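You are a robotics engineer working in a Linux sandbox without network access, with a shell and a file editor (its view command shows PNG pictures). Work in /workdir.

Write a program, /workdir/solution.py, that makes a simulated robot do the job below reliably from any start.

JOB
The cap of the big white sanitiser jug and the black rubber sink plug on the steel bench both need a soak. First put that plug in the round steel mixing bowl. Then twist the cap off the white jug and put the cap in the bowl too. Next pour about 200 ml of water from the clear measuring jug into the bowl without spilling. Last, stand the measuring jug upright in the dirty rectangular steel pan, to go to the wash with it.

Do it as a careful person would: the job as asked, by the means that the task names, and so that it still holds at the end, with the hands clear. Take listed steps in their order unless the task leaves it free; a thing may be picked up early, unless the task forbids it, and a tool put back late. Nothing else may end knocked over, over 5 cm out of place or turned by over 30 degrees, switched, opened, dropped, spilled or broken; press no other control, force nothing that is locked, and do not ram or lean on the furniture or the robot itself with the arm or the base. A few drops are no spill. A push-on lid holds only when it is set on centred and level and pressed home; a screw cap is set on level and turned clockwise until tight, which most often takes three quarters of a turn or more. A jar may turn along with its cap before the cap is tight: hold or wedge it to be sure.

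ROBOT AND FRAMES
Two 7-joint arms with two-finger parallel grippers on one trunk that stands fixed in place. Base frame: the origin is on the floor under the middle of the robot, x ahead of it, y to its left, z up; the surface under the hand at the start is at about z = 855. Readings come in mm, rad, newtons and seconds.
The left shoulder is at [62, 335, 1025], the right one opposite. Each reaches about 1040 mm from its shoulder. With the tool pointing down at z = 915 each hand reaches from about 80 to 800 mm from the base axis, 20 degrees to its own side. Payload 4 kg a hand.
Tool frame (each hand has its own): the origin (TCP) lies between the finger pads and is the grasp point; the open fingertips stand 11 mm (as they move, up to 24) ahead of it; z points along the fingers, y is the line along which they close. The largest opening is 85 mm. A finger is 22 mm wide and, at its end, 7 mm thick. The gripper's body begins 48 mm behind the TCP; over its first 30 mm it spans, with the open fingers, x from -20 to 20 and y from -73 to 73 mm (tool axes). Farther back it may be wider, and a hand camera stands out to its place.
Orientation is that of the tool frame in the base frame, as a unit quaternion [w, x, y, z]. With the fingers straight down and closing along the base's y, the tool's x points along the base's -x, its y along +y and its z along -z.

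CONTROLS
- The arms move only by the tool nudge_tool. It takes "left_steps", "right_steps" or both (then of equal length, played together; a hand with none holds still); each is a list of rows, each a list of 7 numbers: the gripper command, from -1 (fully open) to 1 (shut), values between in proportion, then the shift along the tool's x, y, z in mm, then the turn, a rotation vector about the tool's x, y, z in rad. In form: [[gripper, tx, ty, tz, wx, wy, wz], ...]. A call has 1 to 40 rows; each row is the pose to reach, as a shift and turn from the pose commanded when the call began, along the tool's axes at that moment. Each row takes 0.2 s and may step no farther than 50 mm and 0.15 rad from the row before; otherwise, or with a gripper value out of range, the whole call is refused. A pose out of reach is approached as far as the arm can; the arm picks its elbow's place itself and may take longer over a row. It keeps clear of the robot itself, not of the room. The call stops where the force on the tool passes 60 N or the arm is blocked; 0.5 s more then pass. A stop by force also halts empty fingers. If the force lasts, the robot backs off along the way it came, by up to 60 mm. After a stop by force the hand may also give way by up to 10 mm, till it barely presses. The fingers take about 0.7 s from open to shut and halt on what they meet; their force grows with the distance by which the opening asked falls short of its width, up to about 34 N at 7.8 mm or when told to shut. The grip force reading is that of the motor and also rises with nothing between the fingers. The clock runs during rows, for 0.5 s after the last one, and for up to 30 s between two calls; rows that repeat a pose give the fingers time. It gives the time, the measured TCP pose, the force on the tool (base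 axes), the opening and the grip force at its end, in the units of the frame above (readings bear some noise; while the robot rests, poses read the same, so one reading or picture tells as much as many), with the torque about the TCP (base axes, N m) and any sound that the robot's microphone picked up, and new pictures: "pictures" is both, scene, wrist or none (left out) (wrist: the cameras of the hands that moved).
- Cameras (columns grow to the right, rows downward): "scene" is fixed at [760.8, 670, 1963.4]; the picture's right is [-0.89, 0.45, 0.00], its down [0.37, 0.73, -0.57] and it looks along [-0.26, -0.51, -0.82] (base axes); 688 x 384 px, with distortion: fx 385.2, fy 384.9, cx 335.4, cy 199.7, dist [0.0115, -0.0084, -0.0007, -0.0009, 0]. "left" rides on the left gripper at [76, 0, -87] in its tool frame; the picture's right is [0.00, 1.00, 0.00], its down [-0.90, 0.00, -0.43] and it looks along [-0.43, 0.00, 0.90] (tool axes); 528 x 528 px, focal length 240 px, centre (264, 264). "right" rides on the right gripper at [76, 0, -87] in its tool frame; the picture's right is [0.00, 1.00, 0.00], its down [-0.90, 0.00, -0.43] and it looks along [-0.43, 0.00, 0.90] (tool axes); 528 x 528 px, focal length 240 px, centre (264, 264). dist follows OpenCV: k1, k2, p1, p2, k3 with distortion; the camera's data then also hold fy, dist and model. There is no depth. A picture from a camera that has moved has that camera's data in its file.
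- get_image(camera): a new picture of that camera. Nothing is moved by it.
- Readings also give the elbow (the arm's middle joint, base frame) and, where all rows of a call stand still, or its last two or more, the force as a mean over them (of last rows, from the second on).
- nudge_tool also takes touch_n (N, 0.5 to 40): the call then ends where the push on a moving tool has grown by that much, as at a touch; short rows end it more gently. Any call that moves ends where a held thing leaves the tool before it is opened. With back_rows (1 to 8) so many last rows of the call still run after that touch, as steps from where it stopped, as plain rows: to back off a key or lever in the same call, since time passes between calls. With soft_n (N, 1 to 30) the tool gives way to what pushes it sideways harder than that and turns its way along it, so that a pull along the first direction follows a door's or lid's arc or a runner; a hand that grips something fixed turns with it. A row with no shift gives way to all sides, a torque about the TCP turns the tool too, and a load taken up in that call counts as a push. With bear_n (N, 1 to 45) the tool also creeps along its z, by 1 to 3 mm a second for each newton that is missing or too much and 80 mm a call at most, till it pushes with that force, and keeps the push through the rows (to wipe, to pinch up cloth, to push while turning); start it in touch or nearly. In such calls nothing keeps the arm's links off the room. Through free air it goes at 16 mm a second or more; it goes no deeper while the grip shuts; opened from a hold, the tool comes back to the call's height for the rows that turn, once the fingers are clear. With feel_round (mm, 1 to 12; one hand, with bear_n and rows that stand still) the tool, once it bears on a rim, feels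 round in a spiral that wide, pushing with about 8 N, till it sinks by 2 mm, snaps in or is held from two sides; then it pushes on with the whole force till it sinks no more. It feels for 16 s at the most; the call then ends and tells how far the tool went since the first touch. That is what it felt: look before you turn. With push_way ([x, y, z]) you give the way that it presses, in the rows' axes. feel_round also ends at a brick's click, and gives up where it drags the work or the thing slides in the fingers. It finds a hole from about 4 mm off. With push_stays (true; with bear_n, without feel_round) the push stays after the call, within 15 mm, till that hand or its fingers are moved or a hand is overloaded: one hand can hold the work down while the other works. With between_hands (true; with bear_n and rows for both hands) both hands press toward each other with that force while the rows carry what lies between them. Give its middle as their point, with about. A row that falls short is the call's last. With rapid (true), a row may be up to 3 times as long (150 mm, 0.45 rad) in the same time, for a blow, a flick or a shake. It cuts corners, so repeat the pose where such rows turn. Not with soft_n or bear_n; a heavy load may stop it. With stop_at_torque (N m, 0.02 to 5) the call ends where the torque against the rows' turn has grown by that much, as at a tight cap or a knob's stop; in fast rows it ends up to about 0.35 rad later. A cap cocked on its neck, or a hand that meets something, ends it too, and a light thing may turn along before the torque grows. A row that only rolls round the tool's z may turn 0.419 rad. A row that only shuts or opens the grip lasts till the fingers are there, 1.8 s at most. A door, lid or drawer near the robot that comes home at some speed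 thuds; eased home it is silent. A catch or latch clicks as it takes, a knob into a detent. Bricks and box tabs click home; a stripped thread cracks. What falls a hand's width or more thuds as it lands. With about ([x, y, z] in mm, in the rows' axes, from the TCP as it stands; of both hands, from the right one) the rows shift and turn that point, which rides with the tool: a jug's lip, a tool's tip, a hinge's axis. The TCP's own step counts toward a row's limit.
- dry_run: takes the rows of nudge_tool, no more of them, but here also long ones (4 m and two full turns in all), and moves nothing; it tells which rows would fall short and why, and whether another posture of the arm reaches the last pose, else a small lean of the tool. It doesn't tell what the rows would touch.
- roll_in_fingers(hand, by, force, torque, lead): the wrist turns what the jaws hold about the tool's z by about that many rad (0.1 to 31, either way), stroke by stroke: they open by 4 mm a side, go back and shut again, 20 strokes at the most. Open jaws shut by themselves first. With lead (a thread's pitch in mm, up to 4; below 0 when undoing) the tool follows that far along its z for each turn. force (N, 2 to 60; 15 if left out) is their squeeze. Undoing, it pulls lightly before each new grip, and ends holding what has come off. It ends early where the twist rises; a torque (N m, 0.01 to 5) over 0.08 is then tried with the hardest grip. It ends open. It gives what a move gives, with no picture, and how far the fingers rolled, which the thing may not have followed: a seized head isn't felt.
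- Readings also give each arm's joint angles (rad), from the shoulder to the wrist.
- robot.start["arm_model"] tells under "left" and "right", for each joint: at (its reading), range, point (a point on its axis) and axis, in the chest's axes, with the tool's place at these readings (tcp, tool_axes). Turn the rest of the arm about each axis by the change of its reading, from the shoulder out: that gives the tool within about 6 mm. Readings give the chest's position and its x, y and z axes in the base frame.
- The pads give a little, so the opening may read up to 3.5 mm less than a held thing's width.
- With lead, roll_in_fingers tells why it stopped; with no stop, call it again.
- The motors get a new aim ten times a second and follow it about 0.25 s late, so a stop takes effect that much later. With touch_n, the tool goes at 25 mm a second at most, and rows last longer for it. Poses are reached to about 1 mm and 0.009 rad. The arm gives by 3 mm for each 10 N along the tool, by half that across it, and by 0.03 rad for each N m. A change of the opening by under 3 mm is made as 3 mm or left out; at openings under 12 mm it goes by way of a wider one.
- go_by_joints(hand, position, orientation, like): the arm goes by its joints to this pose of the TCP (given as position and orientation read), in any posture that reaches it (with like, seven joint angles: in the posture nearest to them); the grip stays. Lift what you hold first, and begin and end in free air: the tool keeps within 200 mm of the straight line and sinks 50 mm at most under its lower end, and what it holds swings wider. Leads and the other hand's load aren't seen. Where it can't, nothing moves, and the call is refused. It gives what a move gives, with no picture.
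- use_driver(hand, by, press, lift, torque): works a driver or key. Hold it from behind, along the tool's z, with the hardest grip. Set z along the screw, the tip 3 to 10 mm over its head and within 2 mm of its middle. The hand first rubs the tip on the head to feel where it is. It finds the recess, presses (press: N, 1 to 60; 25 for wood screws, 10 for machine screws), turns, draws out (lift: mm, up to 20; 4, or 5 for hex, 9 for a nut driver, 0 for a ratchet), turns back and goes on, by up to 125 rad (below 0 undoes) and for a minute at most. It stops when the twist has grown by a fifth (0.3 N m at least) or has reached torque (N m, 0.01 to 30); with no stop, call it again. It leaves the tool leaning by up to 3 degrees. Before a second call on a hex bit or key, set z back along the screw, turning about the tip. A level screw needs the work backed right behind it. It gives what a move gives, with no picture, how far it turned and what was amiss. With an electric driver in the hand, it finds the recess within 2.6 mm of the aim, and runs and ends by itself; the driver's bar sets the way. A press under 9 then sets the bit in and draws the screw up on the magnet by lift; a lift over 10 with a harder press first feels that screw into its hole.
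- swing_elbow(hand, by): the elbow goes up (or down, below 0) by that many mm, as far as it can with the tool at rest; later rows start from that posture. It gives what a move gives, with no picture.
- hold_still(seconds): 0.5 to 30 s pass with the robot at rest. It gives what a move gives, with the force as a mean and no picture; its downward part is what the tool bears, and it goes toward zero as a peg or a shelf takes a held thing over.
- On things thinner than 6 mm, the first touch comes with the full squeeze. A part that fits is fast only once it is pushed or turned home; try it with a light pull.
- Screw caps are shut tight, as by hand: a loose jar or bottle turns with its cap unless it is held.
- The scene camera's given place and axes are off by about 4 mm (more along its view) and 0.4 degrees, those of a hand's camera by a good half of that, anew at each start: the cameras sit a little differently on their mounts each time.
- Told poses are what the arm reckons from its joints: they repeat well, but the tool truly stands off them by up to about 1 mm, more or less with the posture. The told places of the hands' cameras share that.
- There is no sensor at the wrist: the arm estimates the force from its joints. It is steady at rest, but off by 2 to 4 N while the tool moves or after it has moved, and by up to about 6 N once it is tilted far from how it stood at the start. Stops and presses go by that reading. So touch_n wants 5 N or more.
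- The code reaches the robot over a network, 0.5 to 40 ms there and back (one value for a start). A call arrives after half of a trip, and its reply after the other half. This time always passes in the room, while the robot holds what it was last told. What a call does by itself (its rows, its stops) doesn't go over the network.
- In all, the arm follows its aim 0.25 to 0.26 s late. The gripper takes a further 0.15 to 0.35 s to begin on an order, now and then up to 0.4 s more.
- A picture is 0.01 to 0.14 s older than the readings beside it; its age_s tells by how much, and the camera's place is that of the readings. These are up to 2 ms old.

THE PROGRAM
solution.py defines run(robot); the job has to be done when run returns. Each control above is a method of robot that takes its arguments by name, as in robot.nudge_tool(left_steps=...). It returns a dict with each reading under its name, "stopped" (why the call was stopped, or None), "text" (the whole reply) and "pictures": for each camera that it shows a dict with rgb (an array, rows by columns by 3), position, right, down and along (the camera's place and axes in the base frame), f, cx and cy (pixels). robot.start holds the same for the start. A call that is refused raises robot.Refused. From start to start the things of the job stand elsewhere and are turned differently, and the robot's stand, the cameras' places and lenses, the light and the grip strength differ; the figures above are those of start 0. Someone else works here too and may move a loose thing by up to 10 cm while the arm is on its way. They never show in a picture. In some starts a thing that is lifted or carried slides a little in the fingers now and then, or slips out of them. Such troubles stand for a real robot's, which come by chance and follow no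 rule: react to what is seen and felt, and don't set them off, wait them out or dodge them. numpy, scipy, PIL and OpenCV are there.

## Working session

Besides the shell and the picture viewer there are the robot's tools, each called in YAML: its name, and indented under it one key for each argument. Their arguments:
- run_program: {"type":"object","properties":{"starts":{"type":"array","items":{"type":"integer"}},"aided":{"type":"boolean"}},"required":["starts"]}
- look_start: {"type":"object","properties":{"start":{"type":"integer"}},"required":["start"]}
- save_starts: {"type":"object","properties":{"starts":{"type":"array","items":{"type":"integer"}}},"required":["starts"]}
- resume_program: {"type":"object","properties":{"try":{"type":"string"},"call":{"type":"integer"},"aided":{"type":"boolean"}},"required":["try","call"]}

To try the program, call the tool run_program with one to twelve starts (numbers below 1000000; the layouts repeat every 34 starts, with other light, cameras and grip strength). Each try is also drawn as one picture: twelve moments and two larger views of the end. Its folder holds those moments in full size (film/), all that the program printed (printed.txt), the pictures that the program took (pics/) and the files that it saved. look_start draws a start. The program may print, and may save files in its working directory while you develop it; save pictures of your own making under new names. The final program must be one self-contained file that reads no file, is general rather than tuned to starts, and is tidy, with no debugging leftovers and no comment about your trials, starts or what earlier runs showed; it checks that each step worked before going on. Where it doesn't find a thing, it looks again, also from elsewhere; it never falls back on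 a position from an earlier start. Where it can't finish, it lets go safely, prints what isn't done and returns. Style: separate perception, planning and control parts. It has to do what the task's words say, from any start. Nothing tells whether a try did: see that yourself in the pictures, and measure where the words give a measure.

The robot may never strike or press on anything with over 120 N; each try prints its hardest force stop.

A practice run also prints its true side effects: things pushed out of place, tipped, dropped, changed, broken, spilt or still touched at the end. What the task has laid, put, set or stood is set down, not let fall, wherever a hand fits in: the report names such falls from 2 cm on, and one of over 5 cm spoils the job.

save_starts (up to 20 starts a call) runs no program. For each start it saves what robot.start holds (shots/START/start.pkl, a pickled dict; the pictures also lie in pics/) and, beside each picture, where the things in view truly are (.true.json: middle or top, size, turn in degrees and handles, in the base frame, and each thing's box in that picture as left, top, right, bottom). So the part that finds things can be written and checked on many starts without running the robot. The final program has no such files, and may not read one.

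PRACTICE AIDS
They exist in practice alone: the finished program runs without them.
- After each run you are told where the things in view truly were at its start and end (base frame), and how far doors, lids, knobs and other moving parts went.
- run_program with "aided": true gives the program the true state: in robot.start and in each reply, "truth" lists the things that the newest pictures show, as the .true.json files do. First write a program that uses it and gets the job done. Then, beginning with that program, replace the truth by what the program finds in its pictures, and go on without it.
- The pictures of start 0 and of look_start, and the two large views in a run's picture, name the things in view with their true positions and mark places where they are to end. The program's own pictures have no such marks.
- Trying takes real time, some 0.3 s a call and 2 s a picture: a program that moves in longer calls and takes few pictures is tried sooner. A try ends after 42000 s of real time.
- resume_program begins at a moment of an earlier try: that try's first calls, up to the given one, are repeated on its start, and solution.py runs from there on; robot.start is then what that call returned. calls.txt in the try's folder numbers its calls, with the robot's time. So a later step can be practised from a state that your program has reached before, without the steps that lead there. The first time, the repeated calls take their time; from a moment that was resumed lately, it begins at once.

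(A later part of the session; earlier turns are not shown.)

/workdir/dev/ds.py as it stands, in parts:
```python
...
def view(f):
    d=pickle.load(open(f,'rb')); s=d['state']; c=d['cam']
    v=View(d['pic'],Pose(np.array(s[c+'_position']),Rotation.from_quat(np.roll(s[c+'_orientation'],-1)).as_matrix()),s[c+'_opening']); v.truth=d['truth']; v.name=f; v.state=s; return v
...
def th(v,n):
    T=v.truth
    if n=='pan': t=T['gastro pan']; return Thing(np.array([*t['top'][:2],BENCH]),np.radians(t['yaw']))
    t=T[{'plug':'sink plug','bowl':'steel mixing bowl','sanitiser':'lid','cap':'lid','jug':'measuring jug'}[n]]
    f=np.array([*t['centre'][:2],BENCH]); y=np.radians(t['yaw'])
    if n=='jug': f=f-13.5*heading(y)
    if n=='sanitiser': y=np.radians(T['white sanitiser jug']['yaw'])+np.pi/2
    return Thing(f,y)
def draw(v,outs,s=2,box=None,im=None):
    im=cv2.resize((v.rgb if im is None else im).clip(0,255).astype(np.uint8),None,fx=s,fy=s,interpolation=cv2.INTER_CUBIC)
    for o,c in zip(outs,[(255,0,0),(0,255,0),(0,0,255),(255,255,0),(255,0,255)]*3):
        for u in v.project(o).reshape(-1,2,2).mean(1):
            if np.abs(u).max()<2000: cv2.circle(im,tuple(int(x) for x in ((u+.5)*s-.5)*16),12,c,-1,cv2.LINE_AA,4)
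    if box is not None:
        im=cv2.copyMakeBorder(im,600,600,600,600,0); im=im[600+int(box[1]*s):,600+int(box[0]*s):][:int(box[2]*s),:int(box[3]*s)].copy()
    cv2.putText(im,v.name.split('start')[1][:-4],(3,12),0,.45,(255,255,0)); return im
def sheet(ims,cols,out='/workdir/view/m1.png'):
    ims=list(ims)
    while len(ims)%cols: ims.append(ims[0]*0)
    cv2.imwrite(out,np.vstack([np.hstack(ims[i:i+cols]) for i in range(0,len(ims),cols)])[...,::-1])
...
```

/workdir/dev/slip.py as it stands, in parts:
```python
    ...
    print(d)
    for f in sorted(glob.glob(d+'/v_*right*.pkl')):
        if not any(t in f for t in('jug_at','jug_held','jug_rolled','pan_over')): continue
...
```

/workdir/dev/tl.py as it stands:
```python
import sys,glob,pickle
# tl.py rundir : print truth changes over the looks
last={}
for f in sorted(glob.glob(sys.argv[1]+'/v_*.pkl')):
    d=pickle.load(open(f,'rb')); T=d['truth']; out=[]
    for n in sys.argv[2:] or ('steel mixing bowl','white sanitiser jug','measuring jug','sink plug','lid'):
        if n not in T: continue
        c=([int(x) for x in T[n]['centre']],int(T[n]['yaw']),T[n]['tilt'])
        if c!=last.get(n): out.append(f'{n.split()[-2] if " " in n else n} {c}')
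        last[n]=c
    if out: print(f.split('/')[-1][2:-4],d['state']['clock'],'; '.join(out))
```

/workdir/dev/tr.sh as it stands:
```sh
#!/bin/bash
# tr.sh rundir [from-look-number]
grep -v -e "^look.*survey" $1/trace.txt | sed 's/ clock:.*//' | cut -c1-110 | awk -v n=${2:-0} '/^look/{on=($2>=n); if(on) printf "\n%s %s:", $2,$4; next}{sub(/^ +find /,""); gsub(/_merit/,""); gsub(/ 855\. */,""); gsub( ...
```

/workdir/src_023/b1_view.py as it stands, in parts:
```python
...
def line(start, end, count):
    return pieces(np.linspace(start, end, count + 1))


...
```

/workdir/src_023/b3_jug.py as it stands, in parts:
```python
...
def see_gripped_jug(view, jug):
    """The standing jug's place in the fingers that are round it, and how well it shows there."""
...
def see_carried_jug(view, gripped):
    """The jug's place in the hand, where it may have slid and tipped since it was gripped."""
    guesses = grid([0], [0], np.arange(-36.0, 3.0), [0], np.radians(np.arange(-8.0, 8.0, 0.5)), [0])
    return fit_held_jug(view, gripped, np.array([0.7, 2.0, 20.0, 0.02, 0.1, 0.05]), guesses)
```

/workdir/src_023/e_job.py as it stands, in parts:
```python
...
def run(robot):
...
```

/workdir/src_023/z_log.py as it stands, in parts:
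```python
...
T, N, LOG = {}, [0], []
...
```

run_program:
  starts: [1,2,4,7,8,9,10,12,14,20,24,25]
  aided: true

```text
start 1: the program ran to its end; ended at 305 s after 173 calls; force stops 0; side effects: none; picture: runs/023_start1/film.png
truly, at the start (base frame, mm): sink plug middle [395.0, 519.0, 871.0], turned -123.0 degrees; steel mixing bowl middle [580.0, 83.0, 917.0], turned -90.0 degrees; white sanitiser jug middle [418.0, 331.0, 1001.0], turned -7.0 degrees; lid middle [418.0, 329.0, 1143.0], turned -7.0 degrees; measuring jug middle [500.0, -178.0, 927.0], turned -32.0 degrees; gastro pan top [583.0, -490.0, 859.0], turned -170.0 degrees
truly, at the end (base frame, mm): sink plug middle [616.0, 71.0, 894.0], turned 169.0 degrees; steel mixing bowl middle [580.0, 83.0, 917.0], turned -90.0 degrees; white sanitiser jug middle [418.0, 331.0, 1001.0], turned -7.0 degrees; lid middle [551.0, 95.0, 867.0], turned 127.0 degrees; measuring jug middle [592.0, -492.0, 931.0], turned 162.0 degrees; gastro pan top [583.0, -490.0, 859.0], turned -170.0 degrees
truly, parts that move: sanitiser pump slides from 0 (shut) to 20 (open) mm: -0 at the start, -0 to -0 on the way, -0 at the end; dish soap pump slides from 0 (shut) to 20 (open) mm: -0 at the start, -0 to -0 on the way, -0 at the end; utensil drawer slides from 0 (shut) to 400 (open) mm: 0 at the start, 0 to 0 on the way, 0 at the end; towel drawer slides from 0 (shut) to 400 (open) mm: 0 at the start, 0 to 0 on the way, 0 at the end; cutlery drawer slides from 0 (shut) to 400 (open) mm: 0 at the start, 0 to 0 on the way, 0 at the end; dial turns from 0 (shut) to 355 (open) degrees: 0 at the start, 0 to 0 on the way, 0 at the end
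Done.

start 2: the program ran to its end; ended at 337 s after 200 calls; force stops 0; side effects: none; picture: runs/023_start2/film.png
truly, at the start (base frame, mm): sink plug middle [458.0, 565.0, 871.0], turned 68.0 degrees; steel mixing bowl middle [467.0, -30.0, 917.0], turned -90.0 degrees; white sanitiser jug middle [366.0, 353.0, 1001.0], turned 165.0 degrees; lid middle [367.0, 355.0, 1143.0], turned 165.0 degrees; measuring jug middle [347.0, -265.0, 927.0], turned -90.0 degrees; gastro pan top [575.0, -522.0, 859.0], turned -86.0 degrees
truly, at the end (base frame, mm): sink plug middle [496.0, -53.0, 894.0], turned 2.0 degrees; steel mixing bowl middle [467.0, -30.0, 917.0], turned -90.0 degrees; white sanitiser jug middle [366.0, 353.0, 1001.0], turned 165.0 degrees; lid middle [444.0, -10.0, 867.0], turned -74.0 degrees; measuring jug middle [581.0, -521.0, 931.0], turned 156.0 degrees; gastro pan top [575.0, -522.0, 859.0], turned -86.0 degrees
truly, parts that move: utensil drawer slides from 0 (shut) to 400 (open) mm: 0 at the start, 0 to 0 on the way, 0 at the end; towel drawer slides from 0 (shut) to 400 (open) mm: 0 at the start, 0 to 0 on the way, 0 at the end; cutlery drawer slides from 0 (shut) to 400 (open) mm: 0 at the start, 0 to 0 on the way, 0 at the end; dish soap pump slides from 0 (shut) to 20 (open) mm: -0 at the start, -0 to -0 on the way, -0 at the end; sanitiser pump slides from 0 (shut) to 20 (open) mm: -0 at the start, -0 to -0 on the way, -0 at the end
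Done.

start 4: the program ran to its end; ended at 302 s after 160 calls; force stops 0; side effects: none; picture: runs/023_start4/film.png
truly, at the start (base frame, mm): sink plug middle [497.0, 699.0, 871.0], turned -95.0 degrees; steel mixing bowl middle [476.0, 44.0, 917.0], turned 138.0 degrees; white sanitiser jug middle [595.0, 528.0, 1001.0], turned -2.0 degrees; lid middle [595.0, 526.0, 1143.0], turned -2.0 degrees; measuring jug middle [452.0, -265.0, 927.0], turned -96.0 degrees; gastro pan top [710.0, -339.0, 859.0], turned -90.0 degrees; steam pan middle [710.0, -339.0, 905.0], turned -90.0 degrees
truly, at the end (base frame, mm): sink plug middle [505.0, 24.0, 893.0], turned 177.0 degrees; steel mixing bowl middle [476.0, 44.0, 917.0], turned 138.0 degrees; white sanitiser jug middle [594.0, 529.0, 1001.0], turned 0.0 degrees; lid middle [450.0, 63.0, 867.0], turned 106.0 degrees; measuring jug middle [714.0, -338.0, 931.0], turned 178.0 degrees; gastro pan top [710.0, -339.0, 859.0], turned -90.0 degrees
truly, parts that move: utensil drawer slides from 0 (shut) to 400 (open) mm: 0 at the start, 0 to 0 on the way, 0 at the end; sanitiser pump slides from 0 (shut) to 20 (open) mm: -0 at the start, -0 to -0 on the way, -0 at the end; towel drawer slides from 0 (shut) to 400 (open) mm: 0 at the start, 0 to 0 on the way, 0 at the end; cutlery drawer slides from 0 (shut) to 400 (open) mm: 0 at the start, 0 to 0 on the way, 0 at the end; dish soap pump slides from 0 (shut) to 20 (open) mm: -0 at the start, -0 to -0 on the way, -0 at the end; dial turns from 0 (shut) to 355 (open) degrees: 0 at the start, 0 to 0 on the way, 0 at the end
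Done.

start 7: the program ran to its end; ended at 282 s after 159 calls; force stops 0; side effects: none; picture: runs/023_start7/film.png
truly, at the start (base frame, mm): sink plug middle [398.0, 472.0, 871.0], turned -24.0 degrees; steel mixing bowl middle [580.0, -97.0, 917.0], turned -90.0 degrees; white sanitiser jug middle [503.0, 130.0, 1001.0], turned -82.0 degrees; lid middle [501.0, 130.0, 1143.0], turned -82.0 degrees; measuring jug middle [397.0, -395.0, 927.0], turned 30.0 degrees; gastro pan top [710.0, -577.0, 859.0], turned -90.0 degrees
truly, at the end (base frame, mm): sink plug middle [609.0, -120.0, 894.0], turned -88.0 degrees; steel mixing bowl middle [580.0, -97.0, 917.0], turned -90.0 degrees; white sanitiser jug middle [503.0, 130.0, 1001.0], turned -82.0 degrees; lid middle [553.0, -76.0, 867.0], turned 68.0 degrees; measuring jug middle [716.0, -579.0, 931.0], turned 160.0 degrees
truly, parts that move: utensil drawer slides from 0 (shut) to 400 (open) mm: 0 at the start, 0 to 0 on the way, 0 at the end; cutlery drawer slides from 0 (shut) to 400 (open) mm: 0 at the start, 0 to 0 on the way, 0 at the end; towel drawer slides from 0 (shut) to 400 (open) mm: 0 at the start, 0 to 0 on the way, 0 at the end; sanitiser pump slides from 0 (shut) to 20 (open) mm: -0 at the start, -0 to -0 on the way, -0 at the end; dish soap pump slides from 0 (shut) to 20 (open) mm: -0 at the start, -0 to -0 on the way, -0 at the end; dial turns from 0 (shut) to 355 (open) degrees: 0 at the start, 0 to 0 on the way, 0 at the end
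Done.

start 8: the program ran to its end; ended at 309 s after 168 calls; force stops 0; side effects: none; picture: runs/023_start8/film.png
truly, at the start (base frame, mm): sink plug middle [377.0, 468.0, 871.0], turned -178.0 degrees; steel mixing bowl middle [454.0, 67.0, 917.0], turned -90.0 degrees; white sanitiser jug middle [532.0, 484.0, 1001.0], turned 95.0 degrees; lid middle [534.0, 484.0, 1143.0], turned 95.0 degrees; measuring jug middle [443.0, -199.0, 927.0], turned -92.0 degrees; gastro pan top [662.0, -331.0, 859.0], turned -87.0 degrees; steam pan middle [662.0, -331.0, 905.0], turned -87.0 degrees
truly, at the end (base frame, mm): sink plug middle [479.0, 49.0, 891.0], turned -9.0 degrees; steel mixing bowl middle [454.0, 67.0, 917.0], turned -90.0 degrees; white sanitiser jug middle [532.0, 484.0, 1001.0], turned 95.0 degrees; lid middle [426.0, 87.0, 871.0], turned -150.0 degrees; measuring jug middle [667.0, -335.0, 931.0], turned 179.0 degrees
truly, parts that move: utensil drawer slides from 0 (shut) to 400 (open) mm: 0 at the start, 0 to 0 on the way, 0 at the end; towel drawer slides from 0 (shut) to 400 (open) mm: 0 at the start, 0 to 0 on the way, 0 at the end; cutlery drawer slides from 0 (shut) to 400 (open) mm: 0 at the start, 0 to 0 on the way, 0 at the end; dish soap pump slides from 0 (shut) to 20 (open) mm: -0 at the start, -0 to -0 on the way, -0 at the end; sanitiser pump slides from 0 (shut) to 20 (open) mm: -0 at the start, -0 to -0 on the way, -0 at the end; dial turns from 0 (shut) to 355 (open) degrees: 0 at the start, 0 to 0 on the way, 0 at the end
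Done.

start 9: the program ran to its end; ended at 295 s after 161 calls; force stops 0; side effects: none; picture: runs/023_start9/film.png
truly, at the start (base frame, mm): sink plug middle [436.0, 585.0, 871.0], turned -6.0 degrees; steel mixing bowl middle [444.0, 145.0, 917.0], turned 161.0 degrees; white sanitiser jug middle [480.0, 416.0, 1001.0], turned 72.0 degrees; lid middle [482.0, 415.0, 1143.0], turned 72.0 degrees; measuring jug middle [349.0, -146.0, 927.0], turned -140.0 degrees; gastro pan top [651.0, -335.0, 859.0], turned 90.0 degrees; steam pan middle [651.0, -335.0, 905.0], turned 90.0 degrees
truly, at the end (base frame, mm): sink plug middle [481.0, 130.0, 895.0], turned -110.0 degrees; steel mixing bowl middle [444.0, 145.0, 917.0], turned 161.0 degrees; white sanitiser jug middle [480.0, 416.0, 1001.0], turned 72.0 degrees; lid middle [414.0, 161.0, 867.0], turned -155.0 degrees; measuring jug middle [655.0, -333.0, 931.0], turned 179.0 degrees; gastro pan top [651.0, -335.0, 859.0], turned 90.0 degrees
truly, parts that move: dish soap pump slides from 0 (shut) to 20 (open) mm: -0 at the start, -0 to -0 on the way, -0 at the end; sanitiser pump slides from 0 (shut) to 20 (open) mm: -0 at the start, -0 to -0 on the way, -0 at the end; utensil drawer slides from 0 (shut) to 400 (open) mm: 0 at the start, 0 to 0 on the way, 0 at the end; cutlery drawer slides from 0 (shut) to 400 (open) mm: 0 at the start, 0 to 0 on the way, 0 at the end
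Done.

start 10: the program ran to its end; ended at 309 s after 172 calls; force stops 0; side effects: none; picture: runs/023_start10/film.png
truly, at the start (base frame, mm): sink plug middle [437.0, 534.0, 871.0], turned 99.0 degrees; steel mixing bowl middle [520.0, -30.0, 917.0], turned -90.0 degrees; white sanitiser jug middle [461.0, 213.0, 1001.0], turned 108.0 degrees; lid middle [463.0, 214.0, 1143.0], turned 108.0 degrees; measuring jug middle [400.0, -265.0, 927.0], turned -90.0 degrees; gastro pan top [624.0, -492.0, 859.0], turned 97.0 degrees
truly, at the end (base frame, mm): sink plug middle [544.0, -46.0, 890.0], turned 36.0 degrees; steel mixing bowl middle [520.0, -30.0, 917.0], turned -90.0 degrees; white sanitiser jug middle [461.0, 213.0, 1001.0], turned 109.0 degrees; lid middle [494.0, -4.0, 871.0], turned -101.0 degrees; measuring jug middle [629.0, -492.0, 931.0], turned 161.0 degrees; gastro pan top [624.0, -492.0, 859.0], turned 97.0 degrees
truly, parts that move: utensil drawer slides from 0 (shut) to 400 (open) mm: 0 at the start, 0 to 0 on the way, 0 at the end; sanitiser pump slides from 0 (shut) to 20 (open) mm: -0 at the start, -0 to -0 on the way, -0 at the end; towel drawer slides from 0 (shut) to 400 (open) mm: 0 at the start, 0 to 0 on the way, 0 at the end; cutlery drawer slides from 0 (shut) to 400 (open) mm: 0 at the start, 0 to 0 on the way, 0 at the end; dish soap pump slides from 0 (shut) to 20 (open) mm: -0 at the start, -0 to -0 on the way, -0 at the end
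Done.

start 12: the program ran to its end; ended at 317 s after 190 calls; force stops 0; side effects: measuring jug tipped; spilled 81 ml or g; measuring jug was dropped, not set down; something was spilt; picture: runs/023_start12/film.png
truly, at the start (base frame, mm): sink plug middle [338.0, 674.0, 871.0], turned -160.0 degrees; steel mixing bowl middle [410.0, 159.0, 917.0], turned -88.0 degrees; white sanitiser jug middle [360.0, 476.0, 1001.0], turned 96.0 degrees; lid middle [362.0, 476.0, 1143.0], turned 96.0 degrees; measuring jug middle [519.0, -83.0, 927.0], turned -18.0 degrees; gastro pan top [609.0, -397.0, 859.0], turned 158.0 degrees; steam pan middle [609.0, -397.0, 905.0], turned 158.0 degrees
truly, at the end (base frame, mm): sink plug middle [440.0, 147.0, 892.0], turned 118.0 degrees; steel mixing bowl middle [410.0, 159.0, 917.0], turned -88.0 degrees; white sanitiser jug middle [360.0, 476.0, 1001.0], turned 96.0 degrees; lid middle [379.0, 178.0, 871.0], turned -152.0 degrees; measuring jug middle [790.0, -62.0, 905.0], turned 15.0 degrees; gastro pan top [609.0, -397.0, 859.0], turned 158.0 degrees
truly, parts that move: utensil drawer slides from 0 (shut) to 400 (open) mm: 0 at the start, 0 to 0 on the way, 0 at the end; dish soap pump slides from 0 (shut) to 20 (open) mm: -0 at the start, -0 to -0 on the way, -0 at the end; sanitiser pump slides from 0 (shut) to 20 (open) mm: -0 at the start, -0 to -0 on the way, -0 at the end
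Stopped: the measuring jug could not be found. Not done: stand the measuring jug in the pan.

start 14: the program ran to its end; ended at 296 s after 161 calls; force stops 0; side effects: none; picture: runs/023_start14/film.png
truly, at the start (base frame, mm): sink plug middle [398.0, 550.0, 871.0], turned 66.0 degrees; steel mixing bowl middle [532.0, 74.0, 917.0], turned 76.0 degrees; white sanitiser jug middle [462.0, 350.0, 1001.0], turned 11.0 degrees; lid middle [462.0, 348.0, 1143.0], turned 11.0 degrees; measuring jug middle [390.0, -228.0, 927.0], turned -138.0 degrees; gastro pan top [634.0, -519.0, 859.0], turned 7.0 degrees; steam pan middle [634.0, -519.0, 905.0], turned 7.0 degrees
truly, at the end (base frame, mm): sink plug middle [563.0, 59.0, 892.0], turned 7.0 degrees; steel mixing bowl middle [532.0, 74.0, 917.0], turned 76.0 degrees; white sanitiser jug middle [461.0, 349.0, 1001.0], turned 12.0 degrees; lid middle [504.0, 93.0, 867.0], turned 150.0 degrees; measuring jug middle [638.0, -522.0, 931.0], turned 161.0 degrees; gastro pan top [634.0, -519.0, 859.0], turned 7.0 degrees
truly, parts that move: dish soap pump slides from 0 (shut) to 20 (open) mm: -0 at the start, -0 to -0 on the way, -0 at the end; utensil drawer slides from 0 (shut) to 400 (open) mm: 0 at the start, 0 to 0 on the way, 0 at the end; towel drawer slides from 0 (shut) to 400 (open) mm: 0 at the start, 0 to 0 on the way, 0 at the end; cutlery drawer slides from 0 (shut) to 400 (open) mm: 0 at the start, 0 to 0 on the way, 0 at the end; sanitiser pump slides from 0 (shut) to 20 (open) mm: -0 at the start, -0 to -0 on the way, -0 at the end; dial turns from 0 (shut) to 355 (open) degrees: 0 at the start, 0 to 0 on the way, 0 at the end
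Done.

start 20: the program ran to its end; ended at 289 s after 160 calls; force stops 0; side effects: none; picture: runs/023_start20/film.png
truly, at the start (base frame, mm): sink plug middle [364.0, 674.0, 871.0], turned 167.0 degrees; steel mixing bowl middle [530.0, 103.0, 917.0], turned -90.0 degrees; white sanitiser jug middle [376.0, 362.0, 1001.0], turned -38.0 degrees; lid middle [375.0, 360.0, 1143.0], turned -38.0 degrees; measuring jug middle [461.0, -138.0, 927.0], turned 159.0 degrees; gastro pan top [579.0, -447.0, 859.0], turned 59.0 degrees; steam pan middle [579.0, -447.0, 905.0], turned 59.0 degrees
truly, at the end (base frame, mm): sink plug middle [563.0, 89.0, 893.0], turned 91.0 degrees; steel mixing bowl middle [530.0, 103.0, 917.0], turned -90.0 degrees; white sanitiser jug middle [376.0, 362.0, 1001.0], turned -38.0 degrees; lid middle [499.0, 113.0, 870.0], turned 90.0 degrees; measuring jug middle [582.0, -447.0, 931.0], turned 170.0 degrees; gastro pan top [579.0, -447.0, 859.0], turned 59.0 degrees
truly, parts that move: sanitiser pump slides from 0 (shut) to 20 (open) mm: -0 at the start, -0 to -0 on the way, -0 at the end; dish soap pump slides from 0 (shut) to 20 (open) mm: -0 at the start, -0 to -0 on the way, -0 at the end; utensil drawer slides from 0 (shut) to 400 (open) mm: 0 at the start, 0 to 0 on the way, 0 at the end; cutlery drawer slides from 0 (shut) to 400 (open) mm: 0 at the start, 0 to 0 on the way, 0 at the end; dial turns from 0 (shut) to 355 (open) degrees: 0 at the start, 0 to 0 on the way, 0 at the end
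Done.

start 24: the program ran to its end; ended at 285 s after 159 calls; force stops 0; side effects: none; picture: runs/023_start24/film.png
truly, at the start (base frame, mm): sink plug middle [574.0, 448.0, 871.0], turned -105.0 degrees; steel mixing bowl middle [523.0, -32.0, 917.0], turned 89.0 degrees; white sanitiser jug middle [520.0, 260.0, 1001.0], turned -66.0 degrees; lid middle [518.0, 259.0, 1143.0], turned -66.0 degrees; measuring jug middle [420.0, -430.0, 927.0], turned 102.0 degrees; gastro pan top [664.0, -516.0, 859.0], turned 89.0 degrees
truly, at the end (base frame, mm): sink plug middle [553.0, -56.0, 894.0], turned -177.0 degrees; steel mixing bowl middle [523.0, -32.0, 917.0], turned 89.0 degrees; white sanitiser jug middle [520.0, 260.0, 1001.0], turned -66.0 degrees; lid middle [495.0, -13.0, 867.0], turned 63.0 degrees; measuring jug middle [663.0, -518.0, 931.0], turned 161.0 degrees; gastro pan top [664.0, -516.0, 859.0], turned 89.0 degrees
truly, parts that move: utensil drawer slides from 0 (shut) to 400 (open) mm: 0 at the start, 0 to 0 on the way, 0 at the end; towel drawer slides from 0 (shut) to 400 (open) mm: 0 at the start, 0 to 0 on the way, 0 at the end; cutlery drawer slides from 0 (shut) to 400 (open) mm: 0 at the start, 0 to 0 on the way, 0 at the end; dish soap pump slides from 0 (shut) to 20 (open) mm: -0 at the start, -0 to -0 on the way, -0 at the end; sanitiser pump slides from 0 (shut) to 20 (open) mm: -0 at the start, -0 to -0 on the way, -0 at the end; dial turns from 0 (shut) to 355 (open) degrees: 0 at the start, 0 to 0 on the way, 0 at the end
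Done.

start 25: the program ran to its end; ended at 296 s after 161 calls; force stops 0; side effects: none; picture: runs/023_start25/film.png
truly, at the start (base frame, mm): sink plug middle [396.0, 584.0, 871.0], turned 112.0 degrees; steel mixing bowl middle [415.0, -15.0, 917.0], turned -179.0 degrees; white sanitiser jug middle [402.0, 303.0, 1001.0], turned 30.0 degrees; lid middle [403.0, 301.0, 1143.0], turned 30.0 degrees; measuring jug middle [448.0, -282.0, 927.0], turned -137.0 degrees; gastro pan top [481.0, -541.0, 859.0], turned 176.0 degrees
truly, at the end (base frame, mm): sink plug middle [426.0, -25.0, 883.0], turned 31.0 degrees; steel mixing bowl middle [415.0, -15.0, 917.0], turned -179.0 degrees; white sanitiser jug middle [402.0, 302.0, 1001.0], turned 31.0 degrees; lid middle [390.0, 13.0, 873.0], turned 163.0 degrees; measuring jug middle [486.0, -544.0, 931.0], turned 151.0 degrees; gastro pan top [481.0, -541.0, 859.0], turned 176.0 degrees
truly, parts that move: utensil drawer slides from 0 (shut) to 400 (open) mm: 0 at the start, 0 to 0 on the way, 0 at the end; cutlery drawer slides from 0 (shut) to 400 (open) mm: 0 at the start, 0 to 0 on the way, 0 at the end; sanitiser pump slides from 0 (shut) to 20 (open) mm: -0 at the start, -0 to -0 on the way, -0 at the end; dish soap pump slides from 0 (shut) to 20 (open) mm: -0 at the start, -0 to -0 on the way, -0 at the end; ware washer power button slides from 0 (shut) to 2 (open) mm: -0 at the start, -0 to -0 on the way, -0 at the end
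Done.
```

```bash
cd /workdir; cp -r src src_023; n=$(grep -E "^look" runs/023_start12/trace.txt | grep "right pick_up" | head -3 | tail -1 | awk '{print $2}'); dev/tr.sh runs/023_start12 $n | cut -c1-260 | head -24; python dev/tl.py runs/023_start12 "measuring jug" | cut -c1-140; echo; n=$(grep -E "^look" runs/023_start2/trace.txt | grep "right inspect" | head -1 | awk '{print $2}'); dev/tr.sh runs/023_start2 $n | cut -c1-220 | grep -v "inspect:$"
```

```text
25 pick_up:  held [0.05 0.6 3.33] sag 0.07 tilt 0.25 true 1 0.64;
26 carry-check_grip:  held [-1.73 9.51 12.22] sag -4.6 tilt 4.66 true 5 0.6;
27 carry-check_grip:  held [ 0.46 9.09 15.87] sag -5.01 tilt 5.46 true 5 0.52;
28 carry-check_grip:  held [-1.22 8.03 13.39] sag -4.33 tilt 42.31 true 43 0.4;
29 bring_over_bowl: bowl [407.12 160.81] 0.0 0.51;
30 pour_once-check_grip:  held [-4.5 9.35 21.53] sag -5.27 tilt 59.8 true 58 0.34;
31 pour_once-check_grip:  held [-1.45 9.47 18.2 ] sag -5.2 tilt 73.03 true 72 0.36;
32 pour_once-check_grip:  held [-2.43 7.01 15.44] sag -3.4 tilt 73.77 true 73 0.37;
33 carry-check_grip:  held [-0.41 4.36 13.11] sag -2.46 tilt 3.45 true 4 0.48;  heldlevel 18.44 0.44 ml 99.29;
34 carry-check_grip:  held [-0.46 4.54 13.16] sag -2.63 tilt 3.4 true 4 0.44;  stop 268.2 stopped in row 8 (right hand): the held thing left the tool; the commanded pose is now the measur;  short right [ 553.7 -301.7 1143.6] [-0.04 0.42 -0.17 1.02 0.07 1.66 -0
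35 inspect:
36 inspect:
37 inspect:
38 inspect:
39 inspect: round_jug [ 435.25 -186.88 ] 0.0 0.05; round_jug [383.12 -29.38] 0.0 0.09;
40 search:
41 search: round_jug [478. 145.94] 0.0 0.14;
42 search:
43 search:
44 search:
45 search: round_jug [417.25 69.06] 0.0 0.1;
000_left_search 17.5 measuring ([519, -83, 927], -18, 0)
025_right_pick_up 203.8 measuring ([521, -84, 928], -18, 1)
026_right_carry-check_grip 208.1 measuring ([525, -85, 1077], -13, 5)
027_right_carry-check_grip 215.0 measuring ([516, -64, 1084], 55, 5)
028_right_carry-check_grip 221.4 measuring ([498, 303, 1107], 58, 43)
029_left_bring_over_bowl 223.7 measuring ([498, 304, 1107], 58, 43)
030_right_pour_once-check_grip 228.6 measuring ([499, 298, 1055], 60, 58)
031_right_pour_once-check_grip 237.3 measuring ([485, 282, 1063], 58, 72)
032_right_pour_once-check_grip 242.6 measuring ([487, 281, 1061], 65, 73)
033_right_carry-check_grip 255.4 measuring ([517, -65, 1089], 57, 4)
034_right_carry-check_grip 259.3 measuring ([516, -66, 1085], 57, 4)
035_right_inspect 275.5 measuring ([790, -62, 905], 15, 84)


24 inspect: round_jug [ 347.31 -247.62 ] 0.0 0.46; jug [ 348.06 -248.19 ] 269.52 0.56;  level 48.5 0.66;
25 pick_up: jug [ 348.81 -249.12 ] 269.49 0.49;
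26 pick_up:  held [ 1.1 -0.24 0.39] sag 0.16 tilt 0.07 true 0 0.61;
27 pick_up:  held [ 1.75 -0.6 0.06] sag 0.11 tilt -0.12 true 0 0.61;  stop 221.7 stopped in row 6 (right hand): the held thing left the tool; the commanded pose is now the measur;  short right [ 346. -325.1 1082.7] [-0.1
32 inspect: round_jug [ 343.56 -264.88 ] 0.0 0.43; jug [ 343.75 -265.62 ] 277.53 0.52;  level 45.44 0.62;
33 pick_up: jug [ 342.06 -266.38 ] 278.97 0.5;
34 pick_up:  held [-0.08 -0.37 0.45] sag 0.04 tilt 0.07 true 0 0.64;
35 pick_up:  held [ 1.38 -0.73 0.77] sag -0.06 tilt -0.29 true 0 0.66;
36 carry-check_grip:  held [-1.84 2.11 2.63] sag -1.15 tilt 1.9 true 2 0.59;
37 carry-check_grip:  held [0.2 2.3 3.04] sag -1.29 tilt 0.32 true 1 0.58;
38 carry-check_grip:  held [0.97 1.38 2.71] sag -0.6 tilt 37.02 true 38 0.49;
39 bring_over_bowl: bowl [469.25 -27.06] 0.0 0.54;
40 pour_once-check_grip:  held [0.7 4.41 4.86] sag -2.24 tilt 58.66 true 58 0.56;
41 pour_once-check_grip:  held [0.93 4.23 4.15] sag -2.05 tilt 69.79 true 69 0.49;
42 pour_once-check_grip:  held [0.86 3.41 4.45] sag -1.98 tilt 72.15 true 72 0.5;
43 carry-check_grip:  held [-0.14 2.29 2.83] sag -1.31 tilt -0.57 true 0 0.54;  heldlevel 20.06 0.64 ml 111.55;
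44 carry-check_grip:  held [-1.45 4.4 3.84] sag -2.36 tilt 1.04 true 1 0.56;
45 carry-check_grip:  held [-2.64 8.87 9.72] sag -4.4 tilt 1.83 true 2 0.48; pan [ 575.88 -521.88 ] 94.29 0.68;  stop 325.1 stopped in row 40 (right hand): the force on the tool changed by as much as was asked; the comma
46 stands_in_pan: pan [ 576.56 -519.75 ] 94.33 0.72; jug [ 596.83 -526.36 859. ] 156.44 0.65;
```

View /workdir/runs/023_start12/film.png

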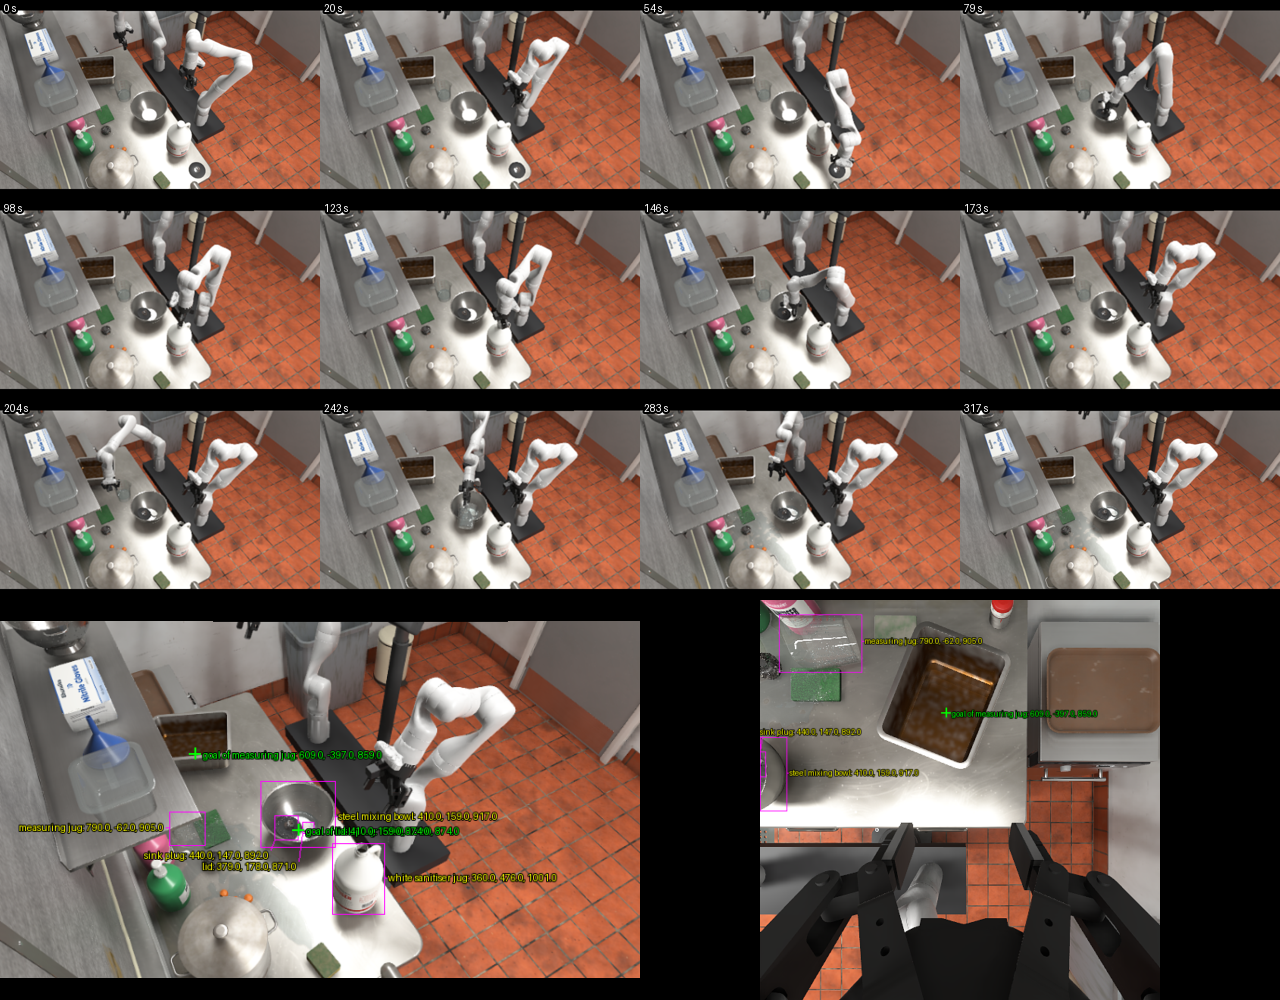

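```bash
cd /workdir; python - <<'E'
import sys; sys.path.insert(0,'/workdir/dev')
from ds import *
ims=[]
for n in (24,25,26,27,33,34):
    v=view(glob.glob(f'runs/023_start12/v_{n:03d}_*.pkl')[0]); ims.append(draw(v,[],s=2,box=(130,180,260,260)))
    t=v.truth['measuring jug']; print(n,v.state['right_opening'],v.state['right_finger_force'],(v.tool.axes.T@(np.array(t['centre'])-v.tool.point)).round(1),(v.tool.axes.T@(np.array(t['handles'][0])-v.tool.point)).round(1), np.round(v.state['right_joint angles'],2))
sheet(ims,3)
E
awk '$2>250 && $2<272' runs/023_start12/calls.txt; grep -A12 "short right" runs/023_start12/trace.txt | head -3 | cut -c1-200
```

```text
24 70.5 0.0 [  0.4 -64.3  44.3] [ 0.5 15.7 36.2] [ 0.17  0.73 -0.51  1.12  0.33  1.37  0.63]
25 49.5 44.0 [  0.2 -61.8  44.2] [ 1.2 17.9 38.6] [ 0.17  0.72 -0.5   1.13  0.34  1.37  0.62]
26 48.0 38.0 [  1.9 -58.7  56.4] [ 8.8 20.1 42.6] [ 0.26  0.71 -0.48  0.59  0.32  1.88  0.72]
27 48.0 37.8 [  1.4 -58.7  56.1] [ 8.  20.2 42.8] [ 0.45  0.8  -0.58  0.42  0.46  1.97  1.76]
33 47.2 42.8 [  2.3 -60.1  57.3] [13.8 18.9 45.6] [ 0.45  0.81 -0.64  0.38  0.52  1.99  1.74]
34 47.2 42.8 [  1.7 -60.5  57.3] [13.3 18.4 46.3] [ 0.42  0.81 -0.71  0.41  0.56  1.98  1.72]
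143 250.5 s nudge_tool
144 254.4 s nudge_tool
145 255.4 s hold_still
146 255.4 s get_image
147 258.2 s nudge_tool
148 259.3 s hold_still
149 259.3 s get_image
150 266.3 s nudge_tool
151 268.2 s nudge_tool
152 269.7 s nudge_tool
153 271.6 s nudge_tool
  short right [ 553.7 -301.7 1143.6] [-0.04  0.42 -0.17  1.02  0.07  1.66 -0.83] clock: 268.2
left_position: [308.6, 441.0, 1308.5]
left_orientation: [-0.001, 0.975, 0.0, 0.222]
```

View /workdir/view/m1.png

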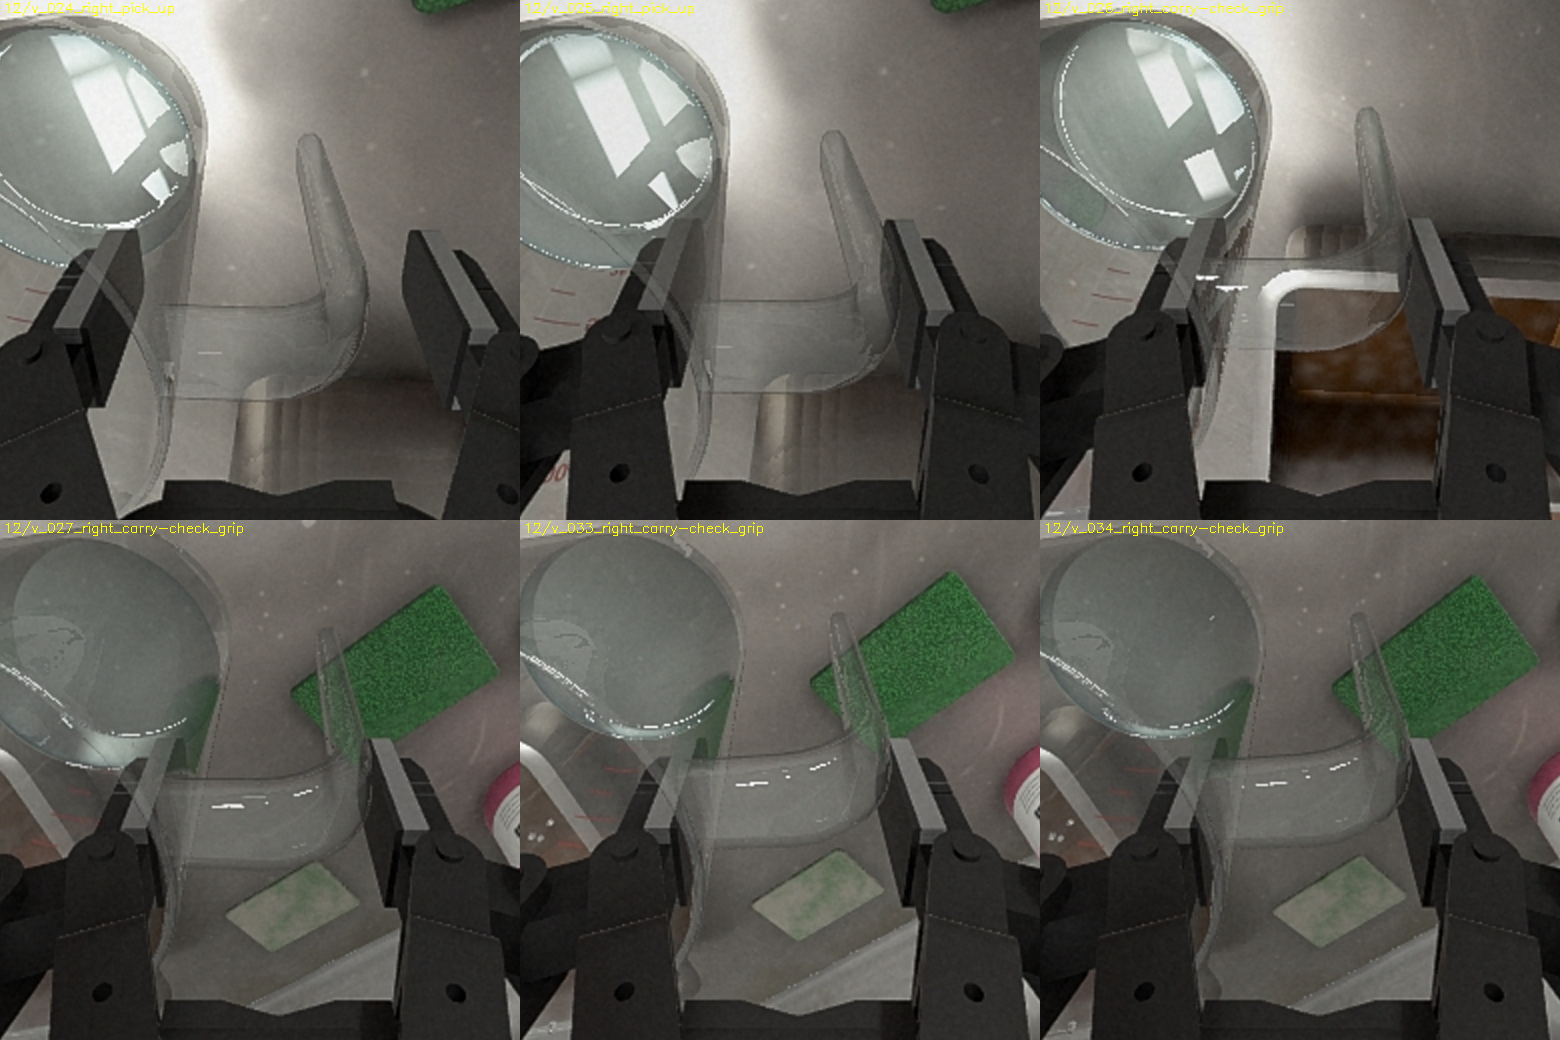

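```bash
cd /workdir; cat > dev/t31.py <<'E'
import sys; sys.path.insert(0,'/workdir/dev')
from ds import *
from multiprocessing import Pool
def one(run):
    out=[]; g=None; fs=sorted(glob.glob(run+'/v_*right*.pkl'))
    for f in fs:
        if not ('pick_up' in f or 'check_grip' in f): continue
        v=view(f); t=v.truth['measuring jug']; o=v.state['right_opening']
        if o>55: continue
        h=v.tool.axes.T@(np.array(t['handles'][0])-v.tool.point); c=v.tool.axes.T@(np.array(t['centre'])-v.tool.point)
        if 'pick_up' in f: g,s=see_gripped_jug(v,th(v,'jug')); H=g; out.append('||')
        else: H,s=see_carried_jug(v,g)
        e=H.foot+H.axes@[100,0,105.]; tr=h+(h-c)*.25
        out.append(f"{'*' if 'pour' in f else ''}{tr[0]:.0f}/{e[0]:.0f},{(H.foot-g.foot)[2]:.0f}")
    return run[5:].replace('_start','s')+' '+' '.join(out)
with Pool(2) as p: print('\n'.join(p.map(one,sum([sorted(glob.glob(f'runs/{r}_start*')) for r in sys.argv[1:]],[]))))
E
python dev/t31.py 020 021 023
```

```text
020s21 || -0/0,0 -0/1,2 -0/1,2 -0/-1,3 || -2/-0,0 -1/0,2 || 1/1,0 2/3,2 2/1,3 1/3,1
020s22 || 7/4,0 6/6,0 7/5,1 6/6,-0 || 4/2,0 4/4,-1 || 5/2,0 5/4,-1 5/4,-1 5/3,1
020s23 || 3/3,0 2/2,2 1/1,1 3/2,1 || 6/5,0 7/6,0 || 6/4,0 5/6,0 6/5,-0 4/8,-2
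020s24 || 5/4,0
020s25 || 2/-2,0 2/-1,1 8/4,11 9/3,12 || 2/-1,0
020s27 || 6/4,0 7/5,-0 6/6,-1 6/5,0 || 4/0,0 5/4,-0 || 5/1,0 5/4,-1 6/5,-2 5/3,2
020s28 || -3/-1,0 -4/-1,4 -10/-9,10 -15/-9,10 || -2/-1,0 -6/-5,8 || -3/-2,0 -3/-2,0 -3/-2,1 -3/-1,0
020s29 || 3/5,0 4/6,1 4/5,1 4/7,-0 || 4/5,0 3/7,-1 || 6/7,0 6/9,0 6/9,0 6/10,-1 6/7,0 5/9,-1
020s30 || 0/-0,0 0/0,2 1/1,1 1/-1,3 || -1/-1,0 -1/-1,4 || -1/-0,0 -0/-1,7 -1/-1,7 -1/-1,9
020s31 || 10/7,0 11/9,-0 11/8,1 10/8,0 || 8/7,0 9/7,1 || 10/6,0 9/8,-0 10/6,2 9/9,-1
020s32 || 3/4,0 2/5,2 2/3,2 3/5,2 || 3/3,0 2/5,3 || 4/4,0 4/6,2 3/6,3 4/4,7
020s5 || -6/-4,0 -6/-4,-1 -9/-5,6 -12/-9,11 || -4/-4,0 -5/-5,4 || -7/-4,0 -7/-5,3 -6/-7,4 -7/-6,2
021s10 || 2/4,0 2/5,-1 3/5,4 1/6,1 *2/5,2 *2/4,4 *2/5,4 1/4,4 2/4,4 2/3,3
021s11 || 5/9,0 5/9,1 4/8,2 5/9,2 *5/7,6 *6/9,4 *5/8,4 5/9,1 4/9,1 5/9,2
021s12 || 1/1,0 || 1/2,0 2/4,-1 2/1,1 1/1,1 *1/0,2 *1/1,3 *1/3,1 1/0,3 2/0,2 2/2,0
021s14 || 1/3,0 1/1,5 1/1,1 1/2,1 *2/3,2 *1/1,3 *2/2,2 2/0,0 1/1,2 1/2,3
021s18 || -1/1,0 -1/-0,3 -0/-1,3 -1/1,1 *-1/-1,4 *-1/-1,4 *-0/1,3 -1/-1,3 0/1,1 -0/1,2
021s2 || 1/5,0 2/4,3 1/5,3 5/7,9 *8/11,12 *8/9,13 *9/8,14 8/6,13 9/6,13 9/8,10
021s24 || 2/3,0 2/3,1 4/5,5 3/3,5 *3/2,9 *4/4,7 *3/4,7 3/5,5 4/5,6 3/3,7
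021s25 || 2/3,0 2/4,1 1/1,4 1/1,5 *2/2,5 *1/0,6 *1/1,5 1/1,4 0/1,4 6/4,9
021s3 || -0/-1,0 -0/1,-1 -0/-0,3 0/1,1 *-1/-0,4 *-1/0,1 *-1/-0,2 -0/-2,1 -1/-1,0 -0/-2,4
021s7 || 1/-1,0 0/0,1 1/0,2 0/1,3 -0/0,2 1/-0,2 1/1,2 0/-0,2 1/-0,2 1/-1,4 1/0,2 0/-0,3 1/0,3 1/-1,3 1/-0,3 0/0,3 0/0,2
021s8 || 3/2,0 3/1,1 2/-1,1 2/1,-2 *3/-1,2 *3/0,2 *3/-1,2 2/-1,1 1/-1,1 2/5,-1
021s9 || -3/2,0 -2/0,3 -2/-3,5 -2/0,3 *-2/-1,5 *-3/-2,6 *-3/-2,7 -3/0,1 -3/0,1 -3/1,4
023s1 || -1/1,0 -0/1,0 -1/-1,3 -1/1,4 *-0/-1,3 *-0/1,3 *-0/2,3 -0/-1,3 0/-1,3 0/1,4
023s10 || 1/3,0 1/3,1 1/3,2 2/6,-1 *1/3,1 *2/5,1 *1/4,1 1/6,0 1/4,1 0/3,2
023s12 || 1/2,0 11/8,12 10/5,16 10/6,13 *13/6,22 *12/8,18 *16/9,15 17/2,13 16/3,13
023s14 || -1/2,0 -1/-0,5 -1/-0,2 -1/0,2 *-1/2,2 *-1/1,3 *-0/1,3 -0/-1,1 -1/1,-1 -1/2,3
023s2 || 0/3,0 || -1/3,0 -1/2,3 -1/-1,3 -1/1,3 *-2/0,5 *-2/2,4 *-2/1,4 -1/0,3 -2/1,4 -9/-3,10
023s20 || -2/-1,0 -1/-2,1 -2/2,-2 -1/-2,2 *-2/-2,4 *-2/-2,5 *-1/-1,3 -2/2,0 -2/1,2 -6/-4,5
023s24 || 5/5,0 6/6,1 6/7,-1 6/6,-0 *5/6,2 *6/5,3 *5/6,1 6/9,-1 5/8,-0 6/8,-2
023s25 || -2/1,0 -1/-1,3 -2/-2,4 -9/-5,6 *-9/-1,15 *-9/-6,10 *-8/-6,10 -9/-3,5 -9/1,3 -9/-6,7
023s4 || 1/2,0 1/5,2 -0/3,3 -1/4,2 *-1/3,2 *-1/2,4 *-1/1,4 -1/2,3 -1/2,3 2/4,2
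023s7 || -0/0,0 -0/0,1 0/0,1 0/-1,2 *-0/0,2 *0/-1,4 *-0/0,4 -1/-1,3 -0/-0,2 -1/1,1
023s8 || 5/4,0 6/5,-1 6/3,-0 5/3,-3 *6/3,1 *6/3,0 *5/4,-1 6/1,1 5/3,1 6/5,0
023s9 || 3/8,0 3/6,1 5/6,3 4/7,3 *5/7,4 *5/5,6 *4/6,5 4/4,4 4/5,3 4/7,2
```

```bash
cd /workdir; cat > dev/t32.py <<'E'
import sys; sys.path.insert(0,'/workdir/dev')
from ds import *
def fingers(half,tip=11.,th=7.,w=11.,ln=37.):
    out=[]
    for s in (1,-1):
        a,b=s*half,s*(half+th)
        out+=[line([w,a,tip],[w,b,tip],4),line([w,a,tip],[-w,a,tip],8),line([-w,a,tip],[-w,a,tip-ln],10),line([w,a,tip],[w,a,tip-ln],10),line([w,b,tip],[w,b,tip-ln/2],6)]
    return np.vstack(out)
if __name__=='__main__':
  ims=[]
  for s,n in ((12,2),(12,19),(9,2),(4,3)):
    v=view(glob.glob(f'runs/023_start{s}/v_{n:03d}_*.pkl')[0]); o=v.state[v.name.split('_')[3]+'_opening'] if 0 else 85
    ims.append(draw(v,[v.tool.point+fingers(42.5)@v.tool.axes.T],s=3,box=(130,280,270,130)))
  sheet(ims,2)
E
python dev/t32.py
```

```text
(no output)
```

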